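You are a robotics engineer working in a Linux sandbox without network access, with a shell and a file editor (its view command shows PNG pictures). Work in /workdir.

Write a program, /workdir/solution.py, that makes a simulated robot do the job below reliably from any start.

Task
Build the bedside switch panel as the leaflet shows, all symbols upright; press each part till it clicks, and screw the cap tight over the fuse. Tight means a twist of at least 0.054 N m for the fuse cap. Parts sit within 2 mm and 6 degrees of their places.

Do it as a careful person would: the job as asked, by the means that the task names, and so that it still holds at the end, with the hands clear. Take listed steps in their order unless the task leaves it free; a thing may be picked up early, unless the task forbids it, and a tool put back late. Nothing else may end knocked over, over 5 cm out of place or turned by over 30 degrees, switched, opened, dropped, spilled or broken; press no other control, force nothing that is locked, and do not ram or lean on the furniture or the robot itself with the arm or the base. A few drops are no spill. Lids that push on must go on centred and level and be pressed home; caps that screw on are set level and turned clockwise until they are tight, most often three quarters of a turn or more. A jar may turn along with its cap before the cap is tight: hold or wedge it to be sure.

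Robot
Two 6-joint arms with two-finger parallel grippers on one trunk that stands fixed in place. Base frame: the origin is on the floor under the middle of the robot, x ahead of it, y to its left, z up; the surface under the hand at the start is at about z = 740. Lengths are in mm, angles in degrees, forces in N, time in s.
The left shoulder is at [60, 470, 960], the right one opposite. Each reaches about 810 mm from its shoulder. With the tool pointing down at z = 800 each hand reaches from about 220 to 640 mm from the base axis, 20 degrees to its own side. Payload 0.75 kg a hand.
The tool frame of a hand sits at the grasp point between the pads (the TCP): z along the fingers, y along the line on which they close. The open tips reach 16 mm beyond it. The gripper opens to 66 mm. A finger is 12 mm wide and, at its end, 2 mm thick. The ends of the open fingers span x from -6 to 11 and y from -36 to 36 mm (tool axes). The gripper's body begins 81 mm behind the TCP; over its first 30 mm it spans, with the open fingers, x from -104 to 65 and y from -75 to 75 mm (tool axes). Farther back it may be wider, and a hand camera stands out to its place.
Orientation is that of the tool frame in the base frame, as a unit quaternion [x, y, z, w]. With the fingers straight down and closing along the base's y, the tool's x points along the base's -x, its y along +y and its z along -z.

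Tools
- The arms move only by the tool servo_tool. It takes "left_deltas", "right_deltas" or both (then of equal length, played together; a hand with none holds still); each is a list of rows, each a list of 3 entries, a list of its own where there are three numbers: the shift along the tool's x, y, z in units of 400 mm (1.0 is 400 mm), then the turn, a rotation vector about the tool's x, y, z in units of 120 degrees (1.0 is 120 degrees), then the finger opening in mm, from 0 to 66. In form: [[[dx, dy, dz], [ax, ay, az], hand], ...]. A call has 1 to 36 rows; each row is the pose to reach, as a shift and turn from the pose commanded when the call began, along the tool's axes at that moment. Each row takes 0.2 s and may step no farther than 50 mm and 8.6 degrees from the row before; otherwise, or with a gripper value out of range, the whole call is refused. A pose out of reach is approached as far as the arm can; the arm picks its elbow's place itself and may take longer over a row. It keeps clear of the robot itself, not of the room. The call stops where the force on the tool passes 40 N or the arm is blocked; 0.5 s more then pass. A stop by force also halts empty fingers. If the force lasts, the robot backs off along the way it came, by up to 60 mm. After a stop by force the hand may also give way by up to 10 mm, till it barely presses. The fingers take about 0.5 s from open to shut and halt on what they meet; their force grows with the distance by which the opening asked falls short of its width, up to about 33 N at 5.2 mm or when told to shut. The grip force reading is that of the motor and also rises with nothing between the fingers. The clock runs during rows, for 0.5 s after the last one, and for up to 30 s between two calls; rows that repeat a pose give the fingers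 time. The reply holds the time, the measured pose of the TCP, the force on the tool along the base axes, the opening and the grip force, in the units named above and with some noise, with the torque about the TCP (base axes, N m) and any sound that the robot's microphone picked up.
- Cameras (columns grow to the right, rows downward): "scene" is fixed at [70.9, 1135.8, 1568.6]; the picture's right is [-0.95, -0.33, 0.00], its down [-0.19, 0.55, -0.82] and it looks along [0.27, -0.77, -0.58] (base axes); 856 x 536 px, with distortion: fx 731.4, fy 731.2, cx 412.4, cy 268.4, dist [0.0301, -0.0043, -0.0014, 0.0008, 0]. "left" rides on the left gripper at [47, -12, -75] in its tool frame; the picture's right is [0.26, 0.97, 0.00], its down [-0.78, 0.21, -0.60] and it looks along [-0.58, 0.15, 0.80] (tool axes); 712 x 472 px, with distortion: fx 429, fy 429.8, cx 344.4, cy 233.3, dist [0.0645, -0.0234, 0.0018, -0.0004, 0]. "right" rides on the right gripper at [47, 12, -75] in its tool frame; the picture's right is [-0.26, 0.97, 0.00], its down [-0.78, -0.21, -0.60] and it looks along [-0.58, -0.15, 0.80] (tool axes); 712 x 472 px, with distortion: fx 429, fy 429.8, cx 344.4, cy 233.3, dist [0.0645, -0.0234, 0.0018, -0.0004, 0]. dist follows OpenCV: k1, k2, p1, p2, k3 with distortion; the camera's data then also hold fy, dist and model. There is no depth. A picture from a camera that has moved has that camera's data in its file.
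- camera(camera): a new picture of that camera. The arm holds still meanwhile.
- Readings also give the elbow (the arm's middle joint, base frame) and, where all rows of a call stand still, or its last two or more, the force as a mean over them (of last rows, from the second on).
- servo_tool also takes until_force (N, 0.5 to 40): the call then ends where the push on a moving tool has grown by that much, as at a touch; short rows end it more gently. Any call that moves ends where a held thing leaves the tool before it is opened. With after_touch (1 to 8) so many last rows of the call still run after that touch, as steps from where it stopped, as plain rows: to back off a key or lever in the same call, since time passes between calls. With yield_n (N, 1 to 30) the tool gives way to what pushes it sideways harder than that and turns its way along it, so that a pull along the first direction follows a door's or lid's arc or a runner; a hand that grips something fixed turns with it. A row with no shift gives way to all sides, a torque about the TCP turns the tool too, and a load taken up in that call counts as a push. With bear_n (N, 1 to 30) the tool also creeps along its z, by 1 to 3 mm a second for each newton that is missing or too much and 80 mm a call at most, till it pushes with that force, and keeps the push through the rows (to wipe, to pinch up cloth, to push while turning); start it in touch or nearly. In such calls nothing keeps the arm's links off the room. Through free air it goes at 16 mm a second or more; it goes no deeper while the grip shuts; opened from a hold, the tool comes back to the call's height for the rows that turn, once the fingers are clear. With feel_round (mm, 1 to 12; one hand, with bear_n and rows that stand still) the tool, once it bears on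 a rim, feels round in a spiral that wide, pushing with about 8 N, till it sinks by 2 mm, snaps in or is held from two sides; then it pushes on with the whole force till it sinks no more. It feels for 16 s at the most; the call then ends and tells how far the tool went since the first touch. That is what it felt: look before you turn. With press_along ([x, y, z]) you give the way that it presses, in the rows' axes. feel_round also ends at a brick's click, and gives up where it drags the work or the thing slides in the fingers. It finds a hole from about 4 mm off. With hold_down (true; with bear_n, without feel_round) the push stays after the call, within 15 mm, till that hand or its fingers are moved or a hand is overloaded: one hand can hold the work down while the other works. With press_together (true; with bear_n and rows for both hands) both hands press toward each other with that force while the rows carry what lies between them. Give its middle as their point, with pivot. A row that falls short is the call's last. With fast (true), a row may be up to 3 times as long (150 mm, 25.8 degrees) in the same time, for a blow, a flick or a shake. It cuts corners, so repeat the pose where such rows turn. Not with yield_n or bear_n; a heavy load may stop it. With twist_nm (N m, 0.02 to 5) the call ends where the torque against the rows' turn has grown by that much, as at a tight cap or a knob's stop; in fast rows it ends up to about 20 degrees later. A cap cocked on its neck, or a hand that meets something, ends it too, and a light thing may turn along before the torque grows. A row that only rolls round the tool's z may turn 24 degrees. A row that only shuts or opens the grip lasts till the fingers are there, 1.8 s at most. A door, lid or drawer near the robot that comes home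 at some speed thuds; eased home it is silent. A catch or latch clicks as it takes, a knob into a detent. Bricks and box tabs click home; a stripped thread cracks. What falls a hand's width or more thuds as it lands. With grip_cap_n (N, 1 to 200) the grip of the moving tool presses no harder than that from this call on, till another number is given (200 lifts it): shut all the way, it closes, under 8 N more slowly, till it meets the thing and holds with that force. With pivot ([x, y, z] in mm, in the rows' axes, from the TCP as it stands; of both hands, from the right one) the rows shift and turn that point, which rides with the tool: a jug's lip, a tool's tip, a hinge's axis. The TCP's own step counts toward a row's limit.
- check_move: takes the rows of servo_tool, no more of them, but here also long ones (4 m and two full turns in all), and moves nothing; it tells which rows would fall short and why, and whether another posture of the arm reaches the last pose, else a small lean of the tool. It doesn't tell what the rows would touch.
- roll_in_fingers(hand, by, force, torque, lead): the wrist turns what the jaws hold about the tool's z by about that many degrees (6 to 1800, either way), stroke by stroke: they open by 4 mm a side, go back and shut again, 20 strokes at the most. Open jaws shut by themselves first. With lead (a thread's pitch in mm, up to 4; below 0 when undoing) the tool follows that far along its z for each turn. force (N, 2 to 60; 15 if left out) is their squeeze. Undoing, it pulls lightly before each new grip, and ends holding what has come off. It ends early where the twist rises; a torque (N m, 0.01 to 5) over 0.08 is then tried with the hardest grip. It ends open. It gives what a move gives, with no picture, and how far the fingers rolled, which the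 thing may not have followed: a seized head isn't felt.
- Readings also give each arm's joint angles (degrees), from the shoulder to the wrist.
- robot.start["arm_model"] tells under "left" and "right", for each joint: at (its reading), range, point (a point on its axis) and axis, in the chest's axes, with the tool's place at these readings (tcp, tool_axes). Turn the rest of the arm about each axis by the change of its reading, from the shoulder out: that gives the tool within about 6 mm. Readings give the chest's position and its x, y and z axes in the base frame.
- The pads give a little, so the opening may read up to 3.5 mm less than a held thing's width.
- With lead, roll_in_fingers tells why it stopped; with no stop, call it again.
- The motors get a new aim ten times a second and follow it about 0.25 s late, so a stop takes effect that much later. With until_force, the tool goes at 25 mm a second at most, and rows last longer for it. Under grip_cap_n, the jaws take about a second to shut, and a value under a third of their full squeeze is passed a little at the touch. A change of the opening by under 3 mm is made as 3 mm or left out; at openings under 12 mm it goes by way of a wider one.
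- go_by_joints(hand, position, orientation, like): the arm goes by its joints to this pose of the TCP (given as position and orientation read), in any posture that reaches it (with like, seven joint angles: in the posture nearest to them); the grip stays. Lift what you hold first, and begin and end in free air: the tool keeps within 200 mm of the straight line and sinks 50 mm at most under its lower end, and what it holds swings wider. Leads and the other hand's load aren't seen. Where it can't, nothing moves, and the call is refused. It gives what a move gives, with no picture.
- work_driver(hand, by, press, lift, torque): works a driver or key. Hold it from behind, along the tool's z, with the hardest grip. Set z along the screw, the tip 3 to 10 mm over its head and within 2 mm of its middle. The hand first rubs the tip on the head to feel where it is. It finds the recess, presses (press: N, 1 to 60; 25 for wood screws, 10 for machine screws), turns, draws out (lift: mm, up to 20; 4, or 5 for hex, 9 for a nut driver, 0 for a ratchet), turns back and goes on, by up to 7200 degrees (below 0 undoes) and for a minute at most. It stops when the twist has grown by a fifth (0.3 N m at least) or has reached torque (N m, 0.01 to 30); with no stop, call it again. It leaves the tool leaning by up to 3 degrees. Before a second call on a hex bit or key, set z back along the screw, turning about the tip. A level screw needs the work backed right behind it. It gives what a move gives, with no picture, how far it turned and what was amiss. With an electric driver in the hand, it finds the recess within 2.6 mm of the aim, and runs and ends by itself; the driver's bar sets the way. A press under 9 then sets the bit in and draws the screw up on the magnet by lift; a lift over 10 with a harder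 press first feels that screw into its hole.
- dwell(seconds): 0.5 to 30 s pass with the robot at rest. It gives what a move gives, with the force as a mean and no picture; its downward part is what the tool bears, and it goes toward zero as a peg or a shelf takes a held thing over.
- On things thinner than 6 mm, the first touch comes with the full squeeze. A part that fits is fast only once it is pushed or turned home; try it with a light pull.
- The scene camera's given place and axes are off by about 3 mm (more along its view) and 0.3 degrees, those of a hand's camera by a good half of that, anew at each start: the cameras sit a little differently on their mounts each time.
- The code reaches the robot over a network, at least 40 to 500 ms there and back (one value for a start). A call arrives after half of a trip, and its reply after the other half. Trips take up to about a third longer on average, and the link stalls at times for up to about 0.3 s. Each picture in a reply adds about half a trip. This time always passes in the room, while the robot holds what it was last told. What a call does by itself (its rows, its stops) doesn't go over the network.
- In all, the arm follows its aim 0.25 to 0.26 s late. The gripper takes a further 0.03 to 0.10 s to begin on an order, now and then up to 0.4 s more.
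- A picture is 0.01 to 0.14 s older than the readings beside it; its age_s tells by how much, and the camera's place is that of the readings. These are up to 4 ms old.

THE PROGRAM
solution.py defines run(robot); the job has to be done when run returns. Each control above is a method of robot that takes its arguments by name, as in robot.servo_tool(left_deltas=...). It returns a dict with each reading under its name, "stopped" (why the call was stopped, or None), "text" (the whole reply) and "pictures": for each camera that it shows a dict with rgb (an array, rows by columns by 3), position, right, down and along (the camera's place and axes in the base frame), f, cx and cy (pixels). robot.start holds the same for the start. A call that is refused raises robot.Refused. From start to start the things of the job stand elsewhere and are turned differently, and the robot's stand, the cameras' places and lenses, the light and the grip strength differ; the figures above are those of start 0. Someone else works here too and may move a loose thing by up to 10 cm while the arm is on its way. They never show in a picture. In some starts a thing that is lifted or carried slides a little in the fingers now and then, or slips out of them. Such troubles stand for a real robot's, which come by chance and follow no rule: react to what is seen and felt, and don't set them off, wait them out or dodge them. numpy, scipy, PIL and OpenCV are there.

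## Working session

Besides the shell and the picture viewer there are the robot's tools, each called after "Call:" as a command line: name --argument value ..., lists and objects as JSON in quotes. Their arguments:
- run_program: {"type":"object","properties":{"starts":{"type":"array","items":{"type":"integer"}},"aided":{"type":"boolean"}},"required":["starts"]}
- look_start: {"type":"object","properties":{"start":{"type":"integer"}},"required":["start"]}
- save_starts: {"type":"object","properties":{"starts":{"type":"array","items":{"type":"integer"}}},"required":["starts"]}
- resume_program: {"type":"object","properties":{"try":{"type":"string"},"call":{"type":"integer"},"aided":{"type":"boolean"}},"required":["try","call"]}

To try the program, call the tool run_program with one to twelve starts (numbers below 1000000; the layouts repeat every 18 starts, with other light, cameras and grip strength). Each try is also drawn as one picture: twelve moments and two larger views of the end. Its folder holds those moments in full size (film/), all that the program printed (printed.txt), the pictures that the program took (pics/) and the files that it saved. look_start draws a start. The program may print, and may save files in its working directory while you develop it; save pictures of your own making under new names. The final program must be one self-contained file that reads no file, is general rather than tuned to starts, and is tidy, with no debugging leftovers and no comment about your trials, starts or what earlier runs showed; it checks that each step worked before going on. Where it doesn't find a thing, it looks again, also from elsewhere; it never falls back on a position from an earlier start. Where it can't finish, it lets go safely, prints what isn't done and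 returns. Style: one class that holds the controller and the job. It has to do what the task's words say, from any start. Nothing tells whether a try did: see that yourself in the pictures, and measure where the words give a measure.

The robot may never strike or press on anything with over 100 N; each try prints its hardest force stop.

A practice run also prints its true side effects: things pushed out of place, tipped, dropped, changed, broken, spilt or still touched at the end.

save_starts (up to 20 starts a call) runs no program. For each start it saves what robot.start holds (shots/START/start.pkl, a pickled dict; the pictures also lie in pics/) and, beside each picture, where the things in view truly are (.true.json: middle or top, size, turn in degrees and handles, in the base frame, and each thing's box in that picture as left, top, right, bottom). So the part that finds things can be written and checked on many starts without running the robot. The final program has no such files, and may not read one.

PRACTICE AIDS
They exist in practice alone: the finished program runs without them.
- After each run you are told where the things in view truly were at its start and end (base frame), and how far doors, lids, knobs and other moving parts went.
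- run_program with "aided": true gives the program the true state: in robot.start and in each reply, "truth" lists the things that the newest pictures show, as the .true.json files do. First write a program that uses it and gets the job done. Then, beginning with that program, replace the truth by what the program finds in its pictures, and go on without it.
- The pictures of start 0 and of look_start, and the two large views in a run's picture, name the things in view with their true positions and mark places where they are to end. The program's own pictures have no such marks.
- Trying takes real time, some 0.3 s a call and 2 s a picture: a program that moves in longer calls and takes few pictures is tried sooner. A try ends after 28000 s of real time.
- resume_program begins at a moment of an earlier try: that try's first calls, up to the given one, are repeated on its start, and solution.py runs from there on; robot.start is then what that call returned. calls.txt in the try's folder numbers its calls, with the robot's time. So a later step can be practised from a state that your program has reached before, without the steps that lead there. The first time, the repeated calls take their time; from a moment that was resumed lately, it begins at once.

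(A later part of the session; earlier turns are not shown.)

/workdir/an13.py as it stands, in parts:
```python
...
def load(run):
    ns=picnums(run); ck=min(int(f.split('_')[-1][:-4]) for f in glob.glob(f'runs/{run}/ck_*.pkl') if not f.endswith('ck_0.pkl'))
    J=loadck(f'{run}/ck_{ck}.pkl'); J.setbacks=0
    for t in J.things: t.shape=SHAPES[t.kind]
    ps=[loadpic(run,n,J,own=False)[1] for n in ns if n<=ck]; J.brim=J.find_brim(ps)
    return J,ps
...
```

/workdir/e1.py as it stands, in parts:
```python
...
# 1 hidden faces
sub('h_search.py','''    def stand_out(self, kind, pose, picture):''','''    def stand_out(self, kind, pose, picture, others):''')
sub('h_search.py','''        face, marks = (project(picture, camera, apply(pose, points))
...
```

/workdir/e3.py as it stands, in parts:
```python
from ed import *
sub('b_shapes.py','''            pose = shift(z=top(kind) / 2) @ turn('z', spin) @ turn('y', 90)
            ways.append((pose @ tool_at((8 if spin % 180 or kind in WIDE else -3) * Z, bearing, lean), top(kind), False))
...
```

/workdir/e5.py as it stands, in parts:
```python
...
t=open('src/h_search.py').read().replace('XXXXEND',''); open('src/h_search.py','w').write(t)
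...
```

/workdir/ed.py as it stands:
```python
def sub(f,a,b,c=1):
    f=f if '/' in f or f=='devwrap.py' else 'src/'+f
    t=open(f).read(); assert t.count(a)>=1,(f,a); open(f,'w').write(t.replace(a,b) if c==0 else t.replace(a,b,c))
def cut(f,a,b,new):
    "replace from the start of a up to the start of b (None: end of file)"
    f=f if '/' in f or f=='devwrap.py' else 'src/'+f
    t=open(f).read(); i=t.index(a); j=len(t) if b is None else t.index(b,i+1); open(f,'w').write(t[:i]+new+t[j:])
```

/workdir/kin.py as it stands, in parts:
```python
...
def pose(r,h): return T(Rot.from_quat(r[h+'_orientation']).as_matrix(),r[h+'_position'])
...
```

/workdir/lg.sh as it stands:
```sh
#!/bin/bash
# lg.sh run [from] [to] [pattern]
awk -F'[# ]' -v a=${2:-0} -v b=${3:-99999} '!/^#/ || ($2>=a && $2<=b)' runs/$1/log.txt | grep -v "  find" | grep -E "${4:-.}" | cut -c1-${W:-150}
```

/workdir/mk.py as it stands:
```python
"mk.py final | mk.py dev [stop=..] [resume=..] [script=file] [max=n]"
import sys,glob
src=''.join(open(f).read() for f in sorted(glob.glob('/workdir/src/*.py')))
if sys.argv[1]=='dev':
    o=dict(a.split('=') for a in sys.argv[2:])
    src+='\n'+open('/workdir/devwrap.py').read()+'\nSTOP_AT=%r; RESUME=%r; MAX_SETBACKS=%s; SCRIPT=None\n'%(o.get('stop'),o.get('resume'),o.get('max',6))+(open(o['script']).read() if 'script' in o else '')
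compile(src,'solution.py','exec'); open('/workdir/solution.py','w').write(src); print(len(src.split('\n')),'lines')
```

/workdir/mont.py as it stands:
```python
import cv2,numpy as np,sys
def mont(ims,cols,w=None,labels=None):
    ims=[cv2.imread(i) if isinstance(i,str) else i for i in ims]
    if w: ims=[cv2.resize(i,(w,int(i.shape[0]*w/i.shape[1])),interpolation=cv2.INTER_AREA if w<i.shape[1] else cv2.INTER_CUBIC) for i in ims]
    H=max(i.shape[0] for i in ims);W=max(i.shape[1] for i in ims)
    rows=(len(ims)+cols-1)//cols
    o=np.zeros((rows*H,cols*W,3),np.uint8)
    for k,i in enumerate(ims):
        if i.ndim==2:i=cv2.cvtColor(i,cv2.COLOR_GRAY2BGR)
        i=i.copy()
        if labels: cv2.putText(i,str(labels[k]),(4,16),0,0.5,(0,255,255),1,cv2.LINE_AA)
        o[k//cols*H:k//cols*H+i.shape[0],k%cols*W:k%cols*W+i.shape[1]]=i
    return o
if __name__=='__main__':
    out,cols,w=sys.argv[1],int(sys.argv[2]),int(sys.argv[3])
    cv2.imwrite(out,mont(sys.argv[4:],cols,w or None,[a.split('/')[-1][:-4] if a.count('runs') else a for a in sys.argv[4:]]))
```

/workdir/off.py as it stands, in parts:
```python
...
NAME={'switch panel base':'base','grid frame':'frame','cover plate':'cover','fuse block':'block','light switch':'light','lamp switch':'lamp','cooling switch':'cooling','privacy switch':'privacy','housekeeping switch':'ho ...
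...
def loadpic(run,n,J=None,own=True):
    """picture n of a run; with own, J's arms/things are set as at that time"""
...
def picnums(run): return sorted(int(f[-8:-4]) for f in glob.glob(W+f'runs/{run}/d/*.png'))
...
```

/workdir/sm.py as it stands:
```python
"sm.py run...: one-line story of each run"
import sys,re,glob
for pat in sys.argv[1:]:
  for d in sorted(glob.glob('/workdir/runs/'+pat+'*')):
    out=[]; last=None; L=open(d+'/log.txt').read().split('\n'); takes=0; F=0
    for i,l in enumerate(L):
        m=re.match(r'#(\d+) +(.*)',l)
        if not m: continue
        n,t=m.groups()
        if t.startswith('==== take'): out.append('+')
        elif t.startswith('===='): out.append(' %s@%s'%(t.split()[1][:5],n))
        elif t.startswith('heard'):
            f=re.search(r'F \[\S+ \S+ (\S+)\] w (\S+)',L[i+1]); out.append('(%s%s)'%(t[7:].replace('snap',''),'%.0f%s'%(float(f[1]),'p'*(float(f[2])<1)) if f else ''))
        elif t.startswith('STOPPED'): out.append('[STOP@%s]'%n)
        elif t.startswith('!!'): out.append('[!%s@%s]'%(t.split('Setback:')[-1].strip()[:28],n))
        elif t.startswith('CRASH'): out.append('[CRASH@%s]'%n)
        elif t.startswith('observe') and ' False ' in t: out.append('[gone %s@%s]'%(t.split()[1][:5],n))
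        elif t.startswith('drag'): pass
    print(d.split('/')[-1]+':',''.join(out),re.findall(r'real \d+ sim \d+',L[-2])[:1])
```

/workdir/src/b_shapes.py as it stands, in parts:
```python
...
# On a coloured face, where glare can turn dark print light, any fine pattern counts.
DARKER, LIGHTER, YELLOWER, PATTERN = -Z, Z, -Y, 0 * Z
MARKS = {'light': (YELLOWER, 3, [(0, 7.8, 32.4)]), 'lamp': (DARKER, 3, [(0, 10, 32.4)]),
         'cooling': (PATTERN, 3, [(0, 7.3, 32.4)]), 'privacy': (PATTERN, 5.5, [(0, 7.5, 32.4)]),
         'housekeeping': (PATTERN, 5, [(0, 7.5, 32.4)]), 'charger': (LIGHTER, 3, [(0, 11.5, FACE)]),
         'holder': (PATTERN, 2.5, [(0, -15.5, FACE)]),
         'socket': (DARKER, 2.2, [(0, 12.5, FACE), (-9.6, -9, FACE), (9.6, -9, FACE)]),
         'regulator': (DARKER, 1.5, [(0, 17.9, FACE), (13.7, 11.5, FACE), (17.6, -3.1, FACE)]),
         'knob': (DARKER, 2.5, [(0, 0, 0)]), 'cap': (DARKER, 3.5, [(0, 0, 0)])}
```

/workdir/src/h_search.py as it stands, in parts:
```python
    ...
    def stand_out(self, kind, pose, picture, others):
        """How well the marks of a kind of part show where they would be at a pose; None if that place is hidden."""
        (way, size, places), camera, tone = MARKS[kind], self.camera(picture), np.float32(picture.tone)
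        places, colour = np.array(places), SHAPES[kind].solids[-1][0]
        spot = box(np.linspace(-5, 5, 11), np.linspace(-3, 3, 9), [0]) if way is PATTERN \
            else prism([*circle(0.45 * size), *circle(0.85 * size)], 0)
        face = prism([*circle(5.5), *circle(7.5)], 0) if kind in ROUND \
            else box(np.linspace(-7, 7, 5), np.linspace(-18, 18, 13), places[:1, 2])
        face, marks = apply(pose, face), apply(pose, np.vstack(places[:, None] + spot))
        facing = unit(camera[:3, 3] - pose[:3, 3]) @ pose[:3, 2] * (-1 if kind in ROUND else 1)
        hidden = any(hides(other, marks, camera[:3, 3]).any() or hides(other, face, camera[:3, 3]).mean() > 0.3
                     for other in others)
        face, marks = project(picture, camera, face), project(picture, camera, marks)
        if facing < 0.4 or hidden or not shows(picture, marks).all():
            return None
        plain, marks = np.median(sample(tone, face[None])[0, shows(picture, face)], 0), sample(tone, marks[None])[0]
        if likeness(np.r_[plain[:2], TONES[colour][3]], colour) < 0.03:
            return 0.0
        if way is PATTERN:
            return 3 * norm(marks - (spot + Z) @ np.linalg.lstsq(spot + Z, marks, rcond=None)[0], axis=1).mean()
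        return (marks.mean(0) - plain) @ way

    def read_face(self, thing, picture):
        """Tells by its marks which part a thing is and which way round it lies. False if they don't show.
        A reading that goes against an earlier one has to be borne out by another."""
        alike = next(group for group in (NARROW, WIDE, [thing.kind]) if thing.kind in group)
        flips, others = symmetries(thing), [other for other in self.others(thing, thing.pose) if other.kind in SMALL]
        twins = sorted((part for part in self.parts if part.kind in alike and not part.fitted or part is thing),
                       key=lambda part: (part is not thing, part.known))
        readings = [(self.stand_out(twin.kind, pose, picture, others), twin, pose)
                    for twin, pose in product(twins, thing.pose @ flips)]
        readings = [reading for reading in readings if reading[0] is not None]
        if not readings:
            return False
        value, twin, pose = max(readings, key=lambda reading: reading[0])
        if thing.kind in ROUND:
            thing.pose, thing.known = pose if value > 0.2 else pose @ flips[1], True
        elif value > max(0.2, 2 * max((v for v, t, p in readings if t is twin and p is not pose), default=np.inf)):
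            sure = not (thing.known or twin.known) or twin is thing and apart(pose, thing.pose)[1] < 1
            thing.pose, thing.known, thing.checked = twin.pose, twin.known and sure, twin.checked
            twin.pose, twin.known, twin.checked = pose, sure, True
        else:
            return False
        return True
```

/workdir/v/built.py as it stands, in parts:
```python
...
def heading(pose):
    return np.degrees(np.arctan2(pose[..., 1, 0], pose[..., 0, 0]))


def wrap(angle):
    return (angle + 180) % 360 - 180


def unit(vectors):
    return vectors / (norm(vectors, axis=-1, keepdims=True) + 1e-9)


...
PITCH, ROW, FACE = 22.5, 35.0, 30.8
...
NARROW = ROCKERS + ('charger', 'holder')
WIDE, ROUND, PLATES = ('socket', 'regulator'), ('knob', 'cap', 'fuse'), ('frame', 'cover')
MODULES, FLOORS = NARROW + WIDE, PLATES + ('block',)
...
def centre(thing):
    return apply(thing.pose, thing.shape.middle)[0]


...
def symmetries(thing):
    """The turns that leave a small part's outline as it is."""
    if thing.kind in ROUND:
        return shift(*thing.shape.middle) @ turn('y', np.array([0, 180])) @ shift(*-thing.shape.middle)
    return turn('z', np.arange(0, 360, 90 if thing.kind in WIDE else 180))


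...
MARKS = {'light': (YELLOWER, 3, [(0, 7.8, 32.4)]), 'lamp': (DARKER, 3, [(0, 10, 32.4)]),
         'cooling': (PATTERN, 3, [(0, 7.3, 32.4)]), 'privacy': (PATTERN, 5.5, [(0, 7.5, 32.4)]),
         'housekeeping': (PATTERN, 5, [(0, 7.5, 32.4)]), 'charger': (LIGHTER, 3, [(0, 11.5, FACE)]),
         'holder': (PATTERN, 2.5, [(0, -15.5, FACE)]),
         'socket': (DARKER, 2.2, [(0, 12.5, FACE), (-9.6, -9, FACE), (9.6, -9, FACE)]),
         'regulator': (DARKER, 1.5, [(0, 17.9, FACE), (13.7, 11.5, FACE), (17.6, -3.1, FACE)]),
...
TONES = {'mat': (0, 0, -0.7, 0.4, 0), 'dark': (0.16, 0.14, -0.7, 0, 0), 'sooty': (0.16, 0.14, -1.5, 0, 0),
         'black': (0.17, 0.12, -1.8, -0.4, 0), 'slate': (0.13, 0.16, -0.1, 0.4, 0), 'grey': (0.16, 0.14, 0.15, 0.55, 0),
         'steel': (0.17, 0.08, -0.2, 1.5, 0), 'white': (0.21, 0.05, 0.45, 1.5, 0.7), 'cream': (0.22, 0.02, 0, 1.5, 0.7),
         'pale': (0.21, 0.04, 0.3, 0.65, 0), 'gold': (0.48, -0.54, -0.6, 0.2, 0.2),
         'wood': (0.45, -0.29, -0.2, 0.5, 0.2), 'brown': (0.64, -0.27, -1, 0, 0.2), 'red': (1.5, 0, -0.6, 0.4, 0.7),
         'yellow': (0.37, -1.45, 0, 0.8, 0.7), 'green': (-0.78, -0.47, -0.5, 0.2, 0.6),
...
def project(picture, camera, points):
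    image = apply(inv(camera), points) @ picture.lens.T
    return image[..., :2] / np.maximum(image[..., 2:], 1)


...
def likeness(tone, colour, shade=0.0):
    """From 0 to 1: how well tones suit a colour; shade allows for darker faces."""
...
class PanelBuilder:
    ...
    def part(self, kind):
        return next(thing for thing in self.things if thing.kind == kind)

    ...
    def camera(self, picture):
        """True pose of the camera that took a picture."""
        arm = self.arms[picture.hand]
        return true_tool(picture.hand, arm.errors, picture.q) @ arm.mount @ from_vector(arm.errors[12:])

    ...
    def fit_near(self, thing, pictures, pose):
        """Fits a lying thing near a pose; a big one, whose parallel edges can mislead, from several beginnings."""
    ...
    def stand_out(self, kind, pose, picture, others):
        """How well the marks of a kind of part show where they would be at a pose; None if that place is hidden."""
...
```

```bash
cd /workdir; python3 sm.py 086 | cut -c1-900; grep FINAL runs/086*/log.txt; grep -h "check fuse" runs/086*/log.txt
```

```text
086_start61:  surve@0 base@75+++++ frame@176+ inser@197(24p) light@229++ inser@259(17) light@275++ inser@311(24) lamp@328++ inser@360(36p) cooli@389 inser@397(22) regul@413 inser@418() socke@435 inser@442(33p) charg@469 inser@476(26) priva@495+ inser@516() house@532+ inser@551(25) holde@568++ inser@603(18p) cover@628+ inser@647(32p) fuse@676 inser@682 cap@710++ inser@748 turn@756 knob@887 inser@893(25) clear@908 end@911 end@911 ['real 2010 sim 1635']
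086_start63:  surve@0 base@75+++++++ frame@217 inser@224(20) light@240[gone light@242]+ inser@269(28p) light@293 inser@299(26) lamp@314+ inser@335(27) cooli@353 inser@361(23) regul@378 inser@385(29p) socke@412 inser@420(28p) charg@447+ inser@472(19) priva@487+ inser@504(23) house@521 inser@528(24p) holde@555+ inser@577(25p) cover@605 inser@613(23p) fuse@687 inser@693 cap@706 inser@714 turn@723 knob@857 inser@863(29p) clear@889 end@892 end@892 ['real 1860 sim 1482']
086_start64:  surve@0 base@75++++++ frame@242 inser@250(29p) light@281 inser@288(31p) light@312+ inser@334(32p) lamp@361+[gone lamp@379][gone lamp@391]+[gone lamp@405] inser@432(20) cooli@447+ inser@468(24) regul@484 inser@491(31p) socke@520 inser@528(24) charg@546 inser@554(20) priva@572++ inser@609(24) house@625+ inser@645(22) holde@660+ inser@681(25) cover@699 inser@706(23p) fuse@734 inser@743 cap@756 inser@765 turn@773 knob@907+++[gone knob@955][gone knob@975]+ inser@993(18) clear@1008 end@1011 end@1011 ['real 2293 sim 1869']
086_start65:  surve@0 base@76+++ frame@152 inser@161(26p) light@220+ inser@241() light@259++ inser@292(22) lamp@309 inser@325(17) cooli@342++ inser@373(20) regul@392 inser@399() socke@418 inser@425(26p) charg@453++ inser@484(31p) priva@513++ inser@544(16p) house@569[gone house@571]+[gone house@595]+ inser@625() holde@642++ inser@672(20) cover@689 inser@697(24p) fuse@748 inser@754 cap@769+ inser@789 turn@797 knob@929 inser@937(25) clear@953 end@956 end@956 ['real 1886 sim 1518']
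runs/086_start61/log.txt:#911 FINAL [] 0.89
runs/086_start63/log.txt:#892 FINAL ['fuse unseen'] 0.91
runs/086_start64/log.txt:#1011 FINAL [] 0.82
runs/086_start65/log.txt:#956 FINAL [] 0.79
#710   check fuse True | true fuse d=[12.6 0.9 0.1] y-2 t0 z798.0
#706   check fuse True | true fuse d=[2.0 5.1 0.1] y-81 t0 z798.0
#756   check fuse True | true fuse d=[0.0 2.5 0.1] y-101 t0 z798.0
#769   check fuse True | true fuse d=[-7.1 3.9 0.1] y-162 t0 z798.0
```

```bash
cd /workdir && W=175 ./lg.sh 086_start64 361 432 'observe|plan|====|hold'; echo; W=175 ./lg.sh 086_start64 907 993 'observe|plan|====|hold'; echo;  W=175 ./lg.sh 086_start65 569 625 'observe|plan|====|hold'
```

```text
#361 ==== lamp real 940 sim 710
#361   plan lamp left lean 40 q [11.0 39.0 105.0 -2.0 74.0 -0.0] -> [460.0 340.0 0.0] y100.0 t0.0 1.8s
#363   observe lamp True 0.73/153 [311.7 431.2 9.5] y168.8 t86.0  moved 0.3 0.4 | true lamp d=[-3.3 2.8 -0.3] y168 t86 z739.0
#369   hold lamp w 43.8 0.83/122 [0.0 -0.3 -0.3 -0.2 -0.2 -0.3] | true lamp d=[-1.5 3.6 -0.3] y99 t1 z761.0
#374 ==== take lamp real 967 sim 735
#374   plan lamp left lean 0 q [19.0 30.0 104.0 -1.0 43.0 -61.0] -> None 0.0s
#376   observe lamp True 0.85/165 [327.7 -219.8 9.5] y-158.4 t86.0  moved 575.6 124.9 | true charger d=[4.7 2.6 -0.3] y-159 t86 z739.0
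#376   plan lamp right lean 40 q [36.0 55.0 70.0 8.0 98.0 15.0] -> [310.0 -65.0 0.0] y-60.0 t0.0 1.7s
#379   observe lamp False 0.39/151 [327.7 -219.8 9.5] y-158.4 t86.0  moved 0.0 0.0 | true charger d=[4.7 2.6 -0.3] y-159 t86 z739.0
#389   observe lamp True 0.56/312 [328.0 -219.0 9.5] y-158.8 t86.0  moved 0.6 0.2 | true charger d=[5.1 3.3 -0.3] y-159 t86 z739.0
#389   plan lamp right lean 40 q [36.0 55.0 70.0 8.0 98.0 16.0] -> [310.0 -65.0 0.0] y-60.0 t0.0 1.8s
#391   observe lamp False 0.44/152 [328.0 -219.0 9.5] y-158.8 t86.0  moved 0.0 0.0 | true charger d=[5.1 3.3 -0.3] y-159 t86 z739.0
#397   hold lamp w 43.8 0.53/132 [-0.3 -0.2 -0.9 -0.3 -1.1 0.1] | true charger d=[1.7 3.1 2.4] y-61 t1 z760.0
#402 ==== take lamp real 1022 sim 790
#402   plan lamp left lean 10 q [67.0 53.0 59.0 -2.0 55.0 7.0] -> None 0.0s
#405   observe lamp False 0.46/165 [310.0 -65.2 0.0] y-60.0 t0.0  moved 0.0 0.0 | true charger d=[2.0 2.8 1.4] y-60 t0 z740.0
#416   observe lamp True 0.63/297 [460.1 340.1 -0.0] y100.6 t0.0  moved 433.5 160.6 | true lamp d=[-1.9 4.1 -0.7] y100 t0 z740.0
#416   plan lamp left lean 0 q [19.0 30.0 104.0 -1.0 43.0 -60.0] -> None 0.0s
#419   observe lamp True 0.85/165 [460.1 340.1 -0.0] y100.7 t0.0  moved 0.1 0.0 | true lamp d=[-1.9 4.1 -0.7] y100 t0 z740.0
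#425   observe lamp True 0.78/532 [460.0 340.3 0.0] y100.8 t0.0 known moved 0.3 0.2 | true lamp d=[-2.0 4.3 -0.6] y100 t0 z740.0
#425   plan lamp left lean 0 q [19.0 30.0 104.0 -1.0 43.0 -60.0] -> None 0.0s
#427   observe lamp True 0.88/165 [460.1 340.3 0.0] y100.6 t0.0 known moved 0.2 0.2 | true lamp d=[-1.9 4.3 -0.6] y100 t0 z740.0
#432 ==== insert lamp real 1072 sim 853

#907 ==== knob real 1970 sim 1602
#907   plan knob right lean 41 q [38.0 55.0 70.0 -50.0 29.0 -108.0] -> [460.0 -170.0 0.0] y-100.0 t0.0 6.4s
#909   observe knob True 0.70/92 [618.8 -129.2 11.7] y4.1 t90.0  moved 2.3 4.0 | true knob d=[3.3 4.3 0.7] y85 t87 z736.0
#909   plan knob right lean 41 q [39.0 56.0 68.0 -50.0 33.0 -105.0] -> [505.0 -170.0 0.0] y180.0 t0.0 6.1s
#915   observe knob True 0.69/277 [617.9 -128.7 11.7] y5.2 t90.0 known moved 1.0 1.1 | true knob d=[2.4 4.6 0.7] y85 t87 z736.0
#915   plan knob right lean 41 q [39.0 55.0 69.0 -50.0 32.0 -106.0] -> [460.0 -125.0 0.0] y-100.0 t0.0 6.4s
#917   observe knob True 0.53/92 [618.5 -129.5 11.7] y2.1 t90.0 known moved 1.0 3.1 | true knob d=[3.0 4.2 0.7] y85 t87 z736.0
#922   hold knob w 21.4 0.67/74 [-1.5 -0.9 -0.6 -2.2 -3.4 2.7] | true knob d=[3.2 4.3 1.0] y62 t174 z756.0
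#926 ==== take knob real 2034 sim 1659
#926   plan knob right lean 25 q [34.0 42.0 90.0 31.0 38.0 -68.0] -> None 0.1s
#928   observe knob True 0.69/92 [459.2 -125.7 15.0] y82.3 t180.0 known moved 15.0 180.0 | true knob d=[2.2 4.3 0.5] y62 t180 z740.0
#928   plan knob right lean 0 q [41.0 50.0 68.0 -2.0 65.0 84.0] -> [445.0 -140.0 15.0] y80.0 t180.0 9.2s
#930   observe knob True 0.66/92 [459.7 -126.3 15.0] y-141.6 t180.0 known moved 0.7 11.6 | true knob d=[2.7 3.7 0.5] y62 t180 z740.0
#930   plan knob right lean 0 q [41.0 50.0 68.0 -2.0 65.0 99.0] -> [445.0 -140.0 15.0] y80.0 t180.0 9.4s
#936   hold knob w 20.4 0.60/60 [-0.3 -0.7 0.7 -0.3 -1.6 -2.4] | true knob d=[2.9 2.8 0.8] y-74 t180 z763.0
#941 ==== take knob real 2099 sim 1706
#941   plan knob right lean 49 q [57.0 45.0 99.0 -80.0 49.0 134.0] -> [407.0 -217.6 11.7] y-20.0 t90.0 9.4s
#943   observe knob True 0.53/92 [444.6 -137.9 15.0] y-9.5 t180.0 known moved 1.8 0.5 | true knob d=[1.6 4.1 0.5] y-71 t180 z740.0
#949   hold knob w 20.4 0.65/59 [1.9 0.3 -0.2 1.1 -0.3 0.6] | true knob d=[4.7 3.3 0.5] y-110 t91 z756.0
#953 ==== take knob real 2143 sim 1741
#953   plan knob right lean 49 q [58.0 38.0 115.0 -80.0 52.0 147.0] -> [445.0 -185.0 0.0] y-100.0 t0.0 6.6s
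#955   observe knob False 0.33/89 [408.2 -217.9 11.7] y-20.0 t90.0 known moved 0.0 0.0 | true knob d=[1.1 2.7 0.7] y-114 t83 z735.0
#965   observe knob True 0.47/185 [397.2 -213.6 11.7] y155.9 t90.0  moved 0.3 5.0 | true knob d=[4.1 1.3 0.7] y-114 t83 z735.0
#965   plan knob right lean 41 q [23.0 53.0 73.0 27.0 89.0 39.0] -> [415.0 -215.0 0.0] y-80.0 t0.0 6.8s
#967   observe knob True 0.67/92 [397.3 -214.2 11.7] y161.3 t90.0  moved 0.6 5.5 | true knob d=[4.4 1.4 0.7] y-114 t83 z735.0
#967   plan knob right lean 41 q [24.0 55.0 69.0 24.0 92.0 37.0] -> [415.0 -215.0 0.0] y-80.0 t0.0 5.6s
#973   observe knob True 0.49/276 [411.3 -219.0 11.7] y-21.7 t90.0 known moved 14.7 177.0 | true knob d=[4.3 1.7 0.7] y-114 t83 z735.0
#973   plan knob right lean 49 q [58.0 38.0 114.0 -78.0 53.0 146.0] -> [445.0 -185.0 0.0] y-100.0 t0.0 6.3s
#975   observe knob False 0.35/91 [411.3 -219.0 11.7] y-21.7 t90.0 known moved 0.0 0.0 | true knob d=[4.3 1.7 0.7] y-114 t83 z735.0
#984   hold knob w 22.2 0.67/74 [3.0 -0.4 -0.2 -2.3 -5.7 -1.9] | true knob d=[2.6 4.4 -2.1] y149 t6 z761.0
#988 ==== take knob real 2248 sim 1832
#988   plan knob right lean 25 q [28.0 36.0 102.0 38.0 35.0 99.0] -> None 0.1s
#990   observe knob True 0.98/61 [444.2 -186.2 -0.0] y-100.7 t0.0 known moved 0.9 0.7 | true knob d=[3.2 3.8 0.5] y149 t0 z740.0
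#993 ==== insert knob real 2254 sim 1839

#569 ==== housekeeping real 1202 sim 952
#569   plan housekeeping left lean 45 q [9.0 50.0 82.0 31.0 83.0 -152.0] -> [415.0 310.0 0.0] y80.0 t0.0 2.0s
#571   observe housekeeping False 0.23/178 [394.0 299.2 9.5] y-148.0 t86.0  moved 0.0 0.0 | true housekeeping d=[-72.3 -67.7 -0.3] y-153 t86 z739.0
#581   observe housekeeping True 0.63/311 [455.7 373.1 9.5] y-153.0 t86.0  moved 0.3 0.2 | true housekeeping d=[-9.8 5.0 -0.3] y-153 t86 z739.0
#581   plan housekeeping left lean 0 q [11.0 34.0 102.0 3.0 42.0 37.0] -> [488.3 381.1 9.5] y40.0 t86.0 1.9s
#583   observe housekeeping True 0.54/133 [455.5 373.0 9.5] y-153.3 t86.0  moved 0.3 0.3 | true housekeeping d=[-10.1 4.7 -0.3] y-153 t86 z739.0
#589   hold housekeeping w 43.9 0.54/106 [0.1 -0.2 -0.1 -1.2 0.4 0.2] | true housekeeping d=[-9.6 4.4 0.3] y32 t86 z761.0
#593 ==== take housekeeping real 1247 sim 992
#593   plan housekeeping left lean 45 q [34.0 35.0 118.0 -75.0 41.0 140.0] -> [490.0 370.0 0.0] y-120.0 t0.0 2.0s
#595   observe housekeeping False 0.41/168 [488.0 381.5 9.5] y40.0 t86.0  moved 0.0 0.0 | true housekeeping d=[-9.3 4.4 -0.3] y39 t86 z739.0
#605   observe housekeeping True 0.57/340 [487.7 381.0 9.5] y39.4 t86.0  moved 0.4 0.9 | true housekeeping d=[-9.7 4.0 -0.3] y39 t86 z739.0
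#605   plan housekeeping left lean 45 q [34.0 35.0 118.0 -75.0 41.0 141.0] -> [490.0 370.0 0.0] y-120.0 t0.0 2.2s
#607   observe housekeeping True 0.57/165 [488.0 380.3 9.5] y40.0 t86.0 known moved 0.8 0.5 | true housekeeping d=[-9.2 3.2 -0.3] y39 t86 z739.0
#614   hold housekeeping w 43.6 0.59/139 [0.0 -0.1 -1.6 -0.1 0.6 0.2] | true housekeeping d=[-10.2 4.3 -0.4] y-120 t1 z762.0
#619 ==== take housekeeping real 1299 sim 1042
#619   plan housekeeping left lean 0 q [13.0 34.0 97.0 3.0 47.0 -108.0] -> None 0.0s
#621   observe housekeeping True 0.59/167 [490.9 369.7 -0.0] y-120.1 t0.0 known moved 0.1 0.1 | true housekeeping d=[-9.1 4.7 -0.7] y-121 t0 z740.0
#625 ==== insert housekeeping real 1305 sim 1050
```

```bash
cd /workdir && cat > an57.py <<'E'
from off import *
def crop(run,n,kind,ims):
    J,p=loadpic(run,n); t=J.part(kind); pose=t.pose
    c=project(p,J.camera(p),centre(t)[None])[0].astype(int); x,y=np.clip(c[0]-100,0,512),np.clip(c[1]-100,0,272)
    ims.append(cv2.resize(p.rgb[y:y+200,x:x+200,::-1],None,fx=2,fy=2,interpolation=cv2.INTER_CUBIC))
    alike=[k for k in NARROW] if kind in NARROW else [kind]
    print(n,{k:[None if (v:=J.stand_out(k,q,p,[])) is None else round(float(v),2) for q in pose@symmetries(t)] for k in alike})
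ims=[]
for a in sys.argv[1:]:
    run,n,k=a.split(':'); crop(run,int(n),k,ims)
cv2.imwrite('v/m.png',np.hstack(ims))
E
python3 an57.py 086_start64:376:lamp 086_start64:419:lamp 086_start64:425:lamp 086_start64:405:lamp
```

```text
376 {'light': [0.02, -0.01], 'lamp': [-0.08, 0.18], 'cooling': [0.0, 0.0], 'privacy': [0.0, 0.0], 'housekeeping': [0.0, 0.0], 'charger': [0.19, -0.22], 'holder': [0.0, 0.0]}
419 {'light': [0.02, -0.01], 'lamp': [-0.03, 0.15], 'cooling': [0.0, 0.0], 'privacy': [0.0, 0.0], 'housekeeping': [0.0, 0.0], 'charger': [0.11, -0.17], 'holder': [0.0, 0.0]}
425 {'light': [0.03, -0.0], 'lamp': [1.25, 0.0], 'cooling': [0.0, 0.0], 'privacy': [0.0, 0.0], 'housekeeping': [0.0, 0.0], 'charger': [-0.82, -0.01], 'holder': [0.0, 0.0]}
405 {'light': [-0.01, -0.01], 'lamp': [-0.92, -0.06], 'cooling': [0.0, 0.0], 'privacy': [0.0, 0.0], 'housekeeping': [0.0, 0.0], 'charger': [0.92, 0.08], 'holder': [0.0, 0.0]}
```

View /workdir/v/m.png

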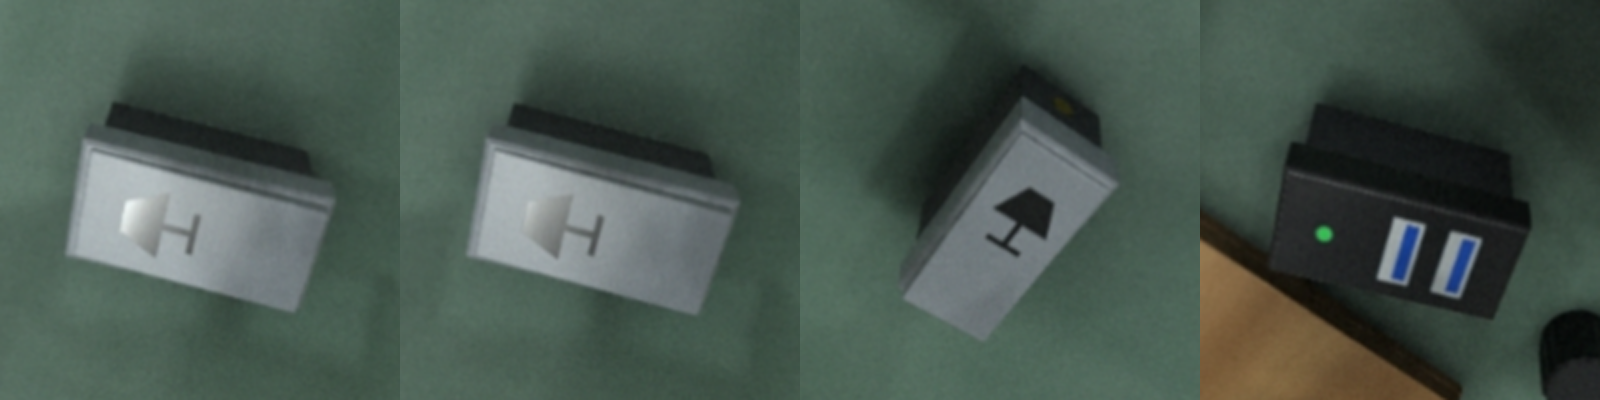

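```bash
cd /workdir && cat > an58.py <<'E'
from off import *
import re
R=[]
for d in sys.argv[2:]:
    run=d.split('/')[-1]; N=picnums(run)
    for l in open(d+'/log.txt'):
        m=re.match(r'#(\d+) +observe (\w+) True',l)
        if not m or m[2] not in MODULES or int(m[1]) not in N[:-1]: continue
        n=int(m[1]); J,p=loadpic(run,n)
        if not p.truth: continue
        for x in p.truth:
            k=NAME.get(x['name'])
            if k not in MODULES or x['tilt']>5 or x['foot_top_z'][0]>742: continue
            near=[t for t in J.parts if t.kind in MODULES and not t.fitted and t.pose is not None and t.pose[2,2]>.9 and norm(centre(t)-x['centre'])<18]
            if not near or near[0].kind!=m[2]: continue
            t=near[0]; f=J.fit_near(t,[p],t.pose)
            if f.share<.5: continue
            P=f.pose@symmetries(t); P=P[np.argsort(abs(wrap(np.array([heading(q) for q in P])-x['yaw'])))]
            R.append((run,n,k,{a:[J.stand_out(a,q,p,[]) for q in P] for a in (NARROW if k in NARROW else WIDE)}))
pickle.dump(R,open(sys.argv[1],'wb'))
E
(timeout 560 python3 an58.py v/r1.pkl runs/076* runs/078* runs/084* & timeout 560 python3 an58.py v/r2.pkl runs/085_start5* runs/085_start60 runs/085_start62 runs/086* runs/07[345]*; wait); cat > an59.py <<'E'
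import pickle,numpy as np
R=pickle.load(open('v/r1.pkl','rb'))+pickle.load(open('v/r2.pkl','rb'))
for k in sorted({r[2] for r in R}):
    S=[r for r in R if r[2]==k and r[3][k][0] is not None]
    t=np.array([r[3][k][0] for r in S]); w=np.array([max([v or 0 for v in r[3][k][1:]]) for r in S])
    o=sorted([(max(v or 0 for v in r[3][k]),r[2]) for r in R if r[2]!=k and k in r[3]])[-3:]
    print('%-12s n%3d true'%(k,len(S)),np.sort(t)[:6].round(2),'med %.2f'%np.median(t),'flipped',np.sort(w)[-3:].round(2),'others',[(round(float(a),2),b) for a,b in o])
E
python3 an59.py
```

```text
charger      n 39 true [0.02 0.03 0.03 0.04 0.05 0.08] med 0.56 flipped [0.21 0.21 0.21] others [(0.11, 'lamp'), (0.11, 'lamp'), (0.21, 'lamp')]
cooling      n 28 true [0.39 0.52 0.56 0.56 0.63 0.64] med 0.96 flipped [0.09 0.13 0.18] others [(0.0, 'privacy'), (0.0, 'privacy'), (0.0, 'privacy')]
holder       n 22 true [0.34 0.45 0.53 0.57 0.6  0.6 ] med 0.67 flipped [0.09 0.14 0.15] others [(0.0, 'privacy'), (0.0, 'privacy'), (0.0, 'privacy')]
housekeeping n 39 true [0.44 0.49 0.52 0.58 0.59 0.68] med 1.14 flipped [0.21 0.23 0.25] others [(0.0, 'privacy'), (0.0, 'privacy'), (0.0, 'privacy')]
lamp         n 30 true [-0.13 -0.03  0.03  0.1   0.17  0.34] med 1.16 flipped [0.09 0.15 0.16] others [(0.52, 'light'), (0.52, 'light'), (0.58, 'light')]
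light        n 56 true [0.15 0.24 0.25 0.27 0.28 0.44] med 1.10 flipped [0. 0. 0.] others [(0.03, 'lamp'), (0.04, 'lamp'), (0.04, 'lamp')]
privacy      n 24 true [0.28 0.92 0.93 0.98 0.98 1.02] med 1.28 flipped [0.11 0.12 0.13] others [(0.0, 'light'), (0.0, 'light'), (0.0, 'light')]
regulator    n 43 true [0.23 0.53 0.6  0.63 0.75 0.76] med 1.03 flipped [0.06 0.08 0.1 ] others [(0.21, 'socket'), (0.21, 'socket'), (0.64, 'socket')]
socket       n 46 true [0.03 0.68 0.81 0.86 0.9  0.91] med 1.62 flipped [0.85 0.86 0.94] others [(0.02, 'regulator'), (0.03, 'regulator'), (0.2, 'regulator')]
```

```bash
cd /workdir && python3 - <<'E'
import pickle,numpy as np
R=pickle.load(open('v/r1.pkl','rb'))+pickle.load(open('v/r2.pkl','rb'))
for k in ('charger','lamp','socket'):
    S=[r for r in R if r[2]==k and r[3][k][0] is not None]
    print(k,[(r[0][:3]+r[0][-2:],r[1],*np.round([v or 0 for v in r[3][k]],2).tolist()) for r in sorted(S,key=lambda r:r[3][k][0])[:(20 if k=='charger' else 7)]])
E
python3 - <<'E'
import pickle,subprocess
R=pickle.load(open('/workdir/v/r1.pkl','rb'))+pickle.load(open('/workdir/v/r2.pkl','rb'))
S=sorted([r for r in R if r[2]=='charger' and r[3]['charger'][0] is not None],key=lambda r:r[3]['charger'][0]-r[3]['charger'][1])
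subprocess.run(['python3','an57.py']+['%s:%d:charger'%r[:2] for r in S[:10:3]],cwd='/workdir',stdout=subprocess.DEVNULL)
E
```

```text
charger [('07642', 495, 0.02, 0.13), ('07642', 505, 0.03, 0.21), ('07642', 503, 0.03, 0.15), ('07642', 513, 0.04, 0.19), ('07642', 497, 0.05, 0.21), ('07444', 569, 0.08, 0.18), ('08562', 491, 0.08, 0.21), ('08562', 497, 0.1, 0.16), ('07341', 499, 0.18, 0.19), ('07444', 563, 0.19, 0.09), ('08562', 483, 0.2, 0.11), ('07642', 489, 0.2, 0.11), ('07853', 504, 0.2, 0.02), ('07341', 491, 0.2, 0.17), ('08663', 469, 0.21, 0.18), ('08663', 461, 0.21, 0.2), ('08562', 499, 0.22, 0.1), ('07444', 571, 0.22, 0.15), ('08664', 416, 0.26, 0.12), ('08560', 497, 0.56, 0.15)]
lamp [('08664', 376, -0.13, 0.16), ('08664', 419, -0.03, 0.15), ('08664', 427, 0.03, 0.09), ('08665', 311, 0.1, -0.01), ('07647', 283, 0.17, -0.03), ('08665', 319, 0.34, -0.04), ('07647', 291, 0.35, -0.03)]
socket [('07442', 407, 0.03, 0.15, 0.15, 0.18), ('07642', 434, 0.68, 0.25, 0.42, -0.0), ('07341', 451, 0.81, 0.03, 0.31, 0.02), ('08661', 102, 0.86, 0.16, 0.13, -0.01), ('07853', 437, 0.9, 0.74, 0.16, -0.1), ('08456', 575, 0.91, 0.32, 0.06, 0.02), ('07853', 445, 0.93, 0.76, 0.11, -0.1)]
```

View /workdir/v/m.png

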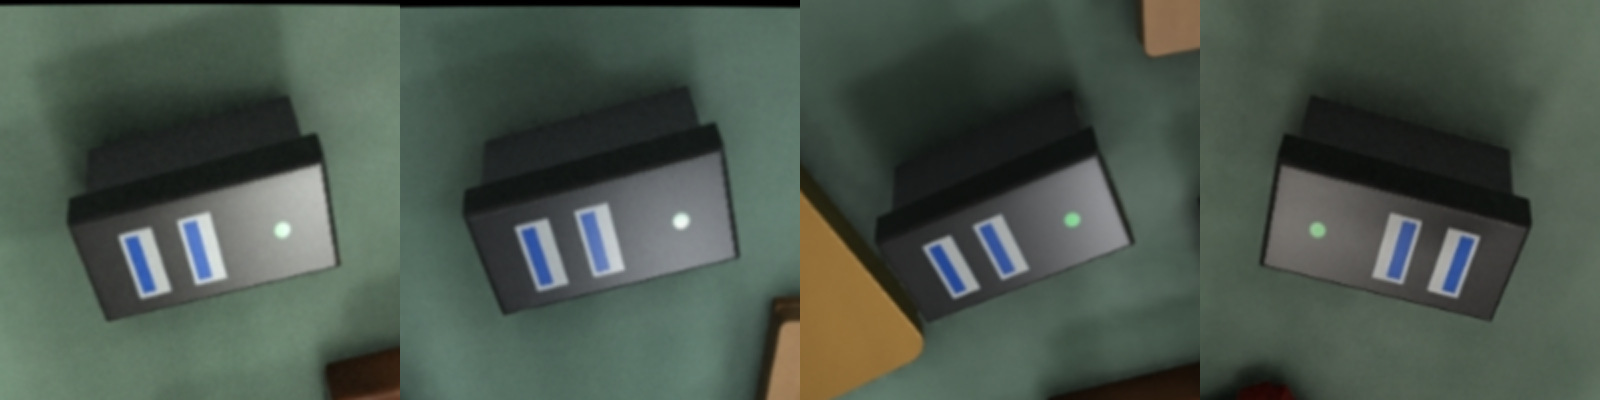

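```bash
cd /workdir && cat > an60.py <<'E'
from off import *
R=pickle.load(open('v/r1.pkl','rb'))+pickle.load(open('v/r2.pkl','rb'))
R=[r for r in R if r[2]=='charger']+[r for r in R if r[2]=='lamp'][::2]+[r for r in R if r[2]=='light'][::6]
V={'a':(Y,2,[(-3,11.5,FACE),(3,11.5,FACE)]),'b':(Y,1.2,[(-3,11.5,FACE),(3,11.5,FACE)]),'c':(Y,3,[(-2,11.5,FACE),(2,11.5,FACE)]),'d':(Y,2,[(-3,12.3,FACE),(3,12.3,FACE)]),'e':(Y,2,[(-3,10.7,FACE),(3,10.7,FACE)])}
out=[]
for run,n,k,_ in R:
    J,p=loadpic(run,n)
    for x in p.truth:
        if NAME.get(x['name'])!=k or x['tilt']>5 or x['foot_top_z'][0]>742: continue
        near=[t for t in J.parts if t.kind==k and not t.fitted and t.pose is not None and t.pose[2,2]>.9 and norm(centre(t)-x['centre'])<18]
        if not near: continue
        t=near[0]; P=J.fit_near(t,[p],t.pose).pose@symmetries(t); P=P[np.argsort(abs(wrap(np.array([heading(q) for q in P])-x['yaw'])))]
        for v,m in V.items():
            MARKS['charger']=m; r=[J.stand_out('charger',q,p,[]) for q in P]
            if None not in r: out.append((k,v,*r))
for v in V:
    A=np.array([o[2:] for o in out if o[0]=='charger' and o[1]==v]); B=np.array([o[2:] for o in out if o[0]!='charger' and o[1]==v])
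    print(v,np.sort(A[:,0])[:6],'med %.2f'%np.median(A[:,0]),'flip',np.sort(A[:,1])[-3:],'others',np.sort(B.ravel())[-3:])
E
python3 an60.py; grep -n "def tones" -A8 src/c_optics.py
```

```text
a [0.03 0.07 0.16 0.21 0.23 0.24] med 0.33 flip [-0.01 -0.01 -0.  ] others [0.01 0.01 0.02]
b [0.05 0.09 0.2  0.23 0.25 0.26] med 0.36 flip [-0. -0.  0.] others [0.01 0.01 0.02]
c [0.02 0.05 0.12 0.17 0.19 0.2 ] med 0.29 flip [-0.02 -0.01 -0.01] others [0.02 0.02 0.03]
d [0.03 0.08 0.18 0.25 0.29 0.29] med 0.43 flip [-0.01 -0.01 -0.01] others [0.01 0.02 0.02]
e [0.02 0.04 0.11 0.13 0.13 0.13] med 0.18 flip [-0. -0. -0.] others [0.01 0.02 0.02]
48:def tones(rgb):
49-    """Hue and brightness of each pixel against those of the green mat near it."""
50-    red, green, blue = np.moveaxis(np.log(blur(rgb, 0.8) + 6), -1, 0)
51-    tone = np.dstack([red - green, blue - green, (red + green + blue) / 3])
52-    few = tone[4::8, 4::8]
53-    greenish = (abs(few[..., 0] + few[..., 1] + 0.32) < 0.13) & (abs(few[..., 0] - few[..., 1] + 0.07) < 0.25)
54-    usual = np.median(np.vstack([few[greenish & (few[..., 2] > 3.7)], [(-0.19, -0.12, 4.65)] * 20]), 0)
55-    weight = np.float32(likeness(few - usual, 'mat'))[..., None]
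56-    near = (blur((few - usual) * weight, 10) / (blur(weight, 10)[..., None] + 0.05))
```

```bash
cd /workdir && python3 - <<'E'
from ed import *
sub('b_shapes.py',"DARKER, LIGHTER, YELLOWER, PATTERN = -Z, Z, -Y, 0 * Z","DARKER, BLUER, YELLOWER, PATTERN = -Z, 3 * Y, -Y, 0 * Z")
sub('b_shapes.py',"""'charger': (LIGHTER, 3, [(0, 11.5, FACE)]),
         'holder': (PATTERN, 2.5, [(0, -15.5, FACE)]),
""","""'holder': (PATTERN, 2.5, [(0, -15.5, FACE)]),
         'charger': (BLUER, 1.7, [(-3, 12.3, FACE), (3, 12.3, FACE)]),
""")
sub('h_search.py',"elif value > max(0.2, 2 * max(","elif value > max(0.3, 2 * max(")
E
grep -n LIGHTER src/*.py; awk 'length>120' src/*.py
cat > an61.py <<'E'
from off import *
import re
R=[]
for d in sys.argv[2:]:
    run=d.split('/')[-1]; N=picnums(run)
    for l in open(d+'/log.txt'):
        m=re.match(r'#(\d+) +observe (knob|cap) ',l)
        if not m or int(m[1]) not in N[:-1]: continue
        for n in [k for k in (int(m[1]),int(m[1])-2,int(m[1])-4) if k in N]:
          J,p=loadpic(run,n); t=J.part(m[2])
          if not p.truth or t.pose is None or any(a.held for a in J.arms.values()): continue
          for x in p.truth:
            if NAME.get(x['name'])!=m[2] or norm(centre(t)-x['centre'])>18: continue
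            f=J.fit_near(t,[p],t.pose)
            if f.share<.45: continue
            for q in f.pose@symmetries(t):
                v=J.stand_out(t.kind,q,p,[]); face=-unit(J.camera(p)[:3,3]-q[:3,3])@q[:3,2]
                if v is not None: R.append((run,n,t.kind,x['yaw'],x['tilt'],np.degrees(np.arctan2(-q[1,2],-q[0,2])),q[2,2],float(v),face))
pickle.dump(list(set(R)),open(sys.argv[1],'wb'))
E
(timeout 560 python3 an61.py v/r1.pkl runs/076* runs/078* runs/084* & timeout 560 python3 an61.py v/r2.pkl runs/085_start5* runs/085_start60 runs/085_start62 runs/086* runs/07[345]*; wait); python3 - <<'E'
import pickle,numpy as np
R=pickle.load(open('/workdir/v/r1.pkl','rb'))+pickle.load(open('/workdir/v/r2.pkl','rb'))
for k in ('knob','cap'):
    print(k,'upright top',np.sort([r[7] for r in R if r[2]==k and r[4]<20])[[0,-4,-3,-2,-1]].round(2),'inverted',np.sort([r[7] for r in R if r[2]==k and r[4]>160]).round(2)[:8])
    print(' lying',[(r[0][:3]+r[0][-2:],r[1],round(r[7],2),round(r[8],2)) for r in sorted(R,key=lambda r:r[7]) if r[2]==k and 20<r[4]<160])
E
```

```text
knob upright top [-0.06  0.05  0.07  0.08  0.1 ] inverted [1.76 1.94 1.96]
 lying [('08457', 131, -0.01, np.float64(0.96)), ('07339', 71, -0.0, np.float64(1.0)), ('08457', 129, -0.0, np.float64(0.63)), ('07646', 69, 0.0, np.float64(0.62)), ('07642', 648, 0.0, np.float64(0.5)), ('07852', 880, 0.0, np.float64(0.89)), ('07646', 71, 0.0, np.float64(0.43)), ('07646', 844, 0.0, np.float64(0.87)), ('08560', 657, 0.0, np.float64(0.5)), ('08664', 911, 0.0, np.float64(0.62)), ('08664', 69, 0.0, np.float64(0.62)), ('08560', 653, 0.0, np.float64(0.46)), ('08664', 913, 0.0, np.float64(0.54)), ('08560', 902, 0.0, np.float64(0.45)), ('07339', 629, 0.0, np.float64(0.65)), ('08457', 645, 0.0, np.float64(0.68)), ('07339', 69, 0.02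, np.float64(0.64)), ('08664', 71, 0.2, np.float64(0.42))]
cap upright top [-0.06  0.03  0.05  0.06  0.07] inverted []
 lying [('08458', 682, 0.0, np.float64(0.85)), ('07340', 706, 0.0, np.float64(0.86)), ('08661', 716, 0.0, np.float64(0.4)), ('07647', 789, 0.0, np.float64(0.9)), ('07443', 739, 0.01, np.float64(0.41)), ('08661', 714, 0.01, np.float64(0.48)), ('08661', 733, 0.03, np.float64(0.87)), ('07443', 737, 0.04, np.float64(0.48)), ('07647', 756, 0.47, np.float64(0.45))]
```

```bash
cd /workdir && python3 - <<'E'
from ed import *
sub('h_search.py',"        if likeness(np.r_[plain[:2], TONES[colour][3]], colour) < 0.03:","        if kind in MODULES and likeness(np.r_[plain[:2], TONES[colour][3]], colour) < 0.03:")
E
cat > an62.py <<'E'
from off import *
R=pickle.load(open('/workdir/v/r1.pkl','rb'))+pickle.load(open('/workdir/v/r2.pkl','rb'))
ims=[]
for run,n,k,*_ in sorted(r for r in R if 20<r[4]<160):
    J,p=loadpic(run,n); t=J.part(k); f=J.fit_near(t,[p],t.pose)
    v=[x for q in f.pose@symmetries(t) if (x:=J.stand_out(k,q,p,[])) is not None]
    c=project(p,J.camera(p),centre(t)[None])[0].astype(int); x,y=np.clip(c[0]-45,0,622),np.clip(c[1]-45,0,382)
    im=cv2.resize(np.uint8(255*(p.rgb[y:y+90,x:x+90,::-1]/255.)**0.6),None,fx=2,fy=2,interpolation=cv2.INTER_CUBIC); cv2.putText(im,'%s:%d %.2f'%(run[-2:],n,v[0] if v else 9),(2,14),0,.55,(0,255,255),1); ims.append(im)
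ims+=[0*ims[0]]*(-len(ims)%9)
cv2.imwrite('v/m.png',np.vstack([np.hstack(ims[i:i+9]) for i in range(0,len(ims),9)]))
E
python3 an62.py
```

```text
(no output)
```

View /workdir/v/m.png

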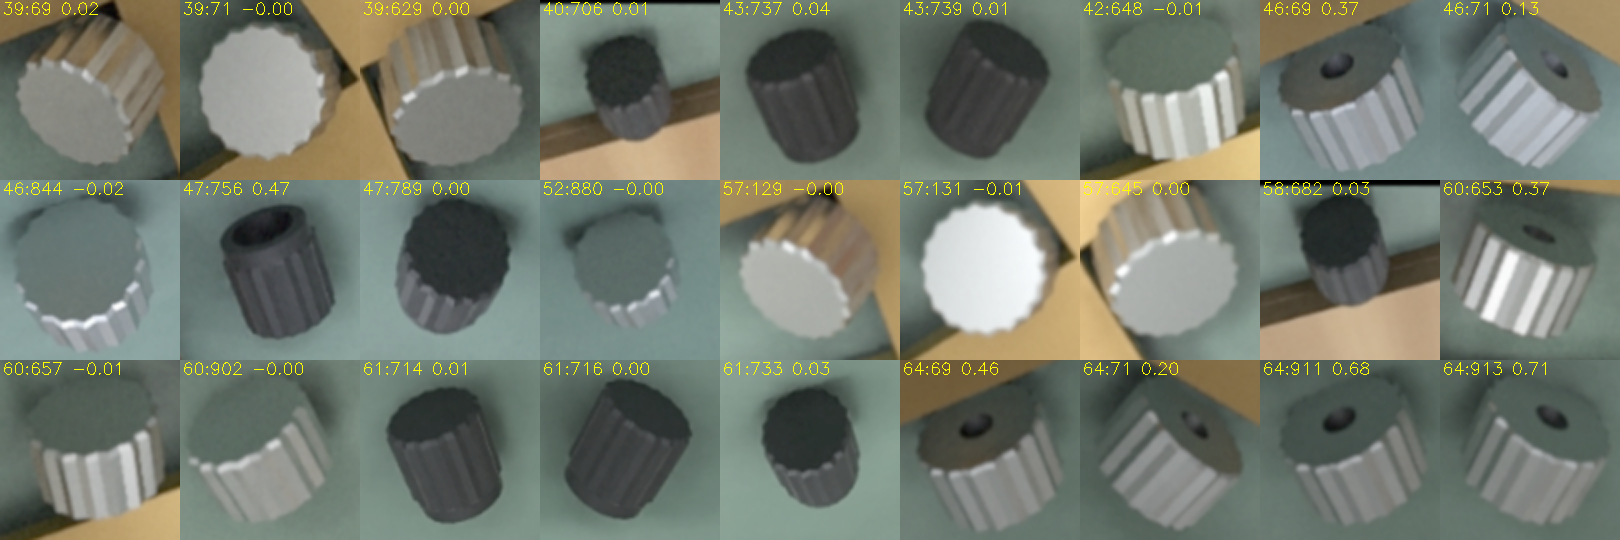

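```bash
cd /workdir && python3 - <<'E'
from ed import *
sub('h_search.py',"            thing.pose, thing.known = pose if value > 0.2 else pose @ flips[1], True","            thing.pose, thing.known = pose if value > 0.1 + 0.2 * abs(pose[2, 2]) else pose @ flips[1], True")
E
awk 'length>120' src/*.py; python3 mk.py dev max=10
```

```text
2310 lines
```

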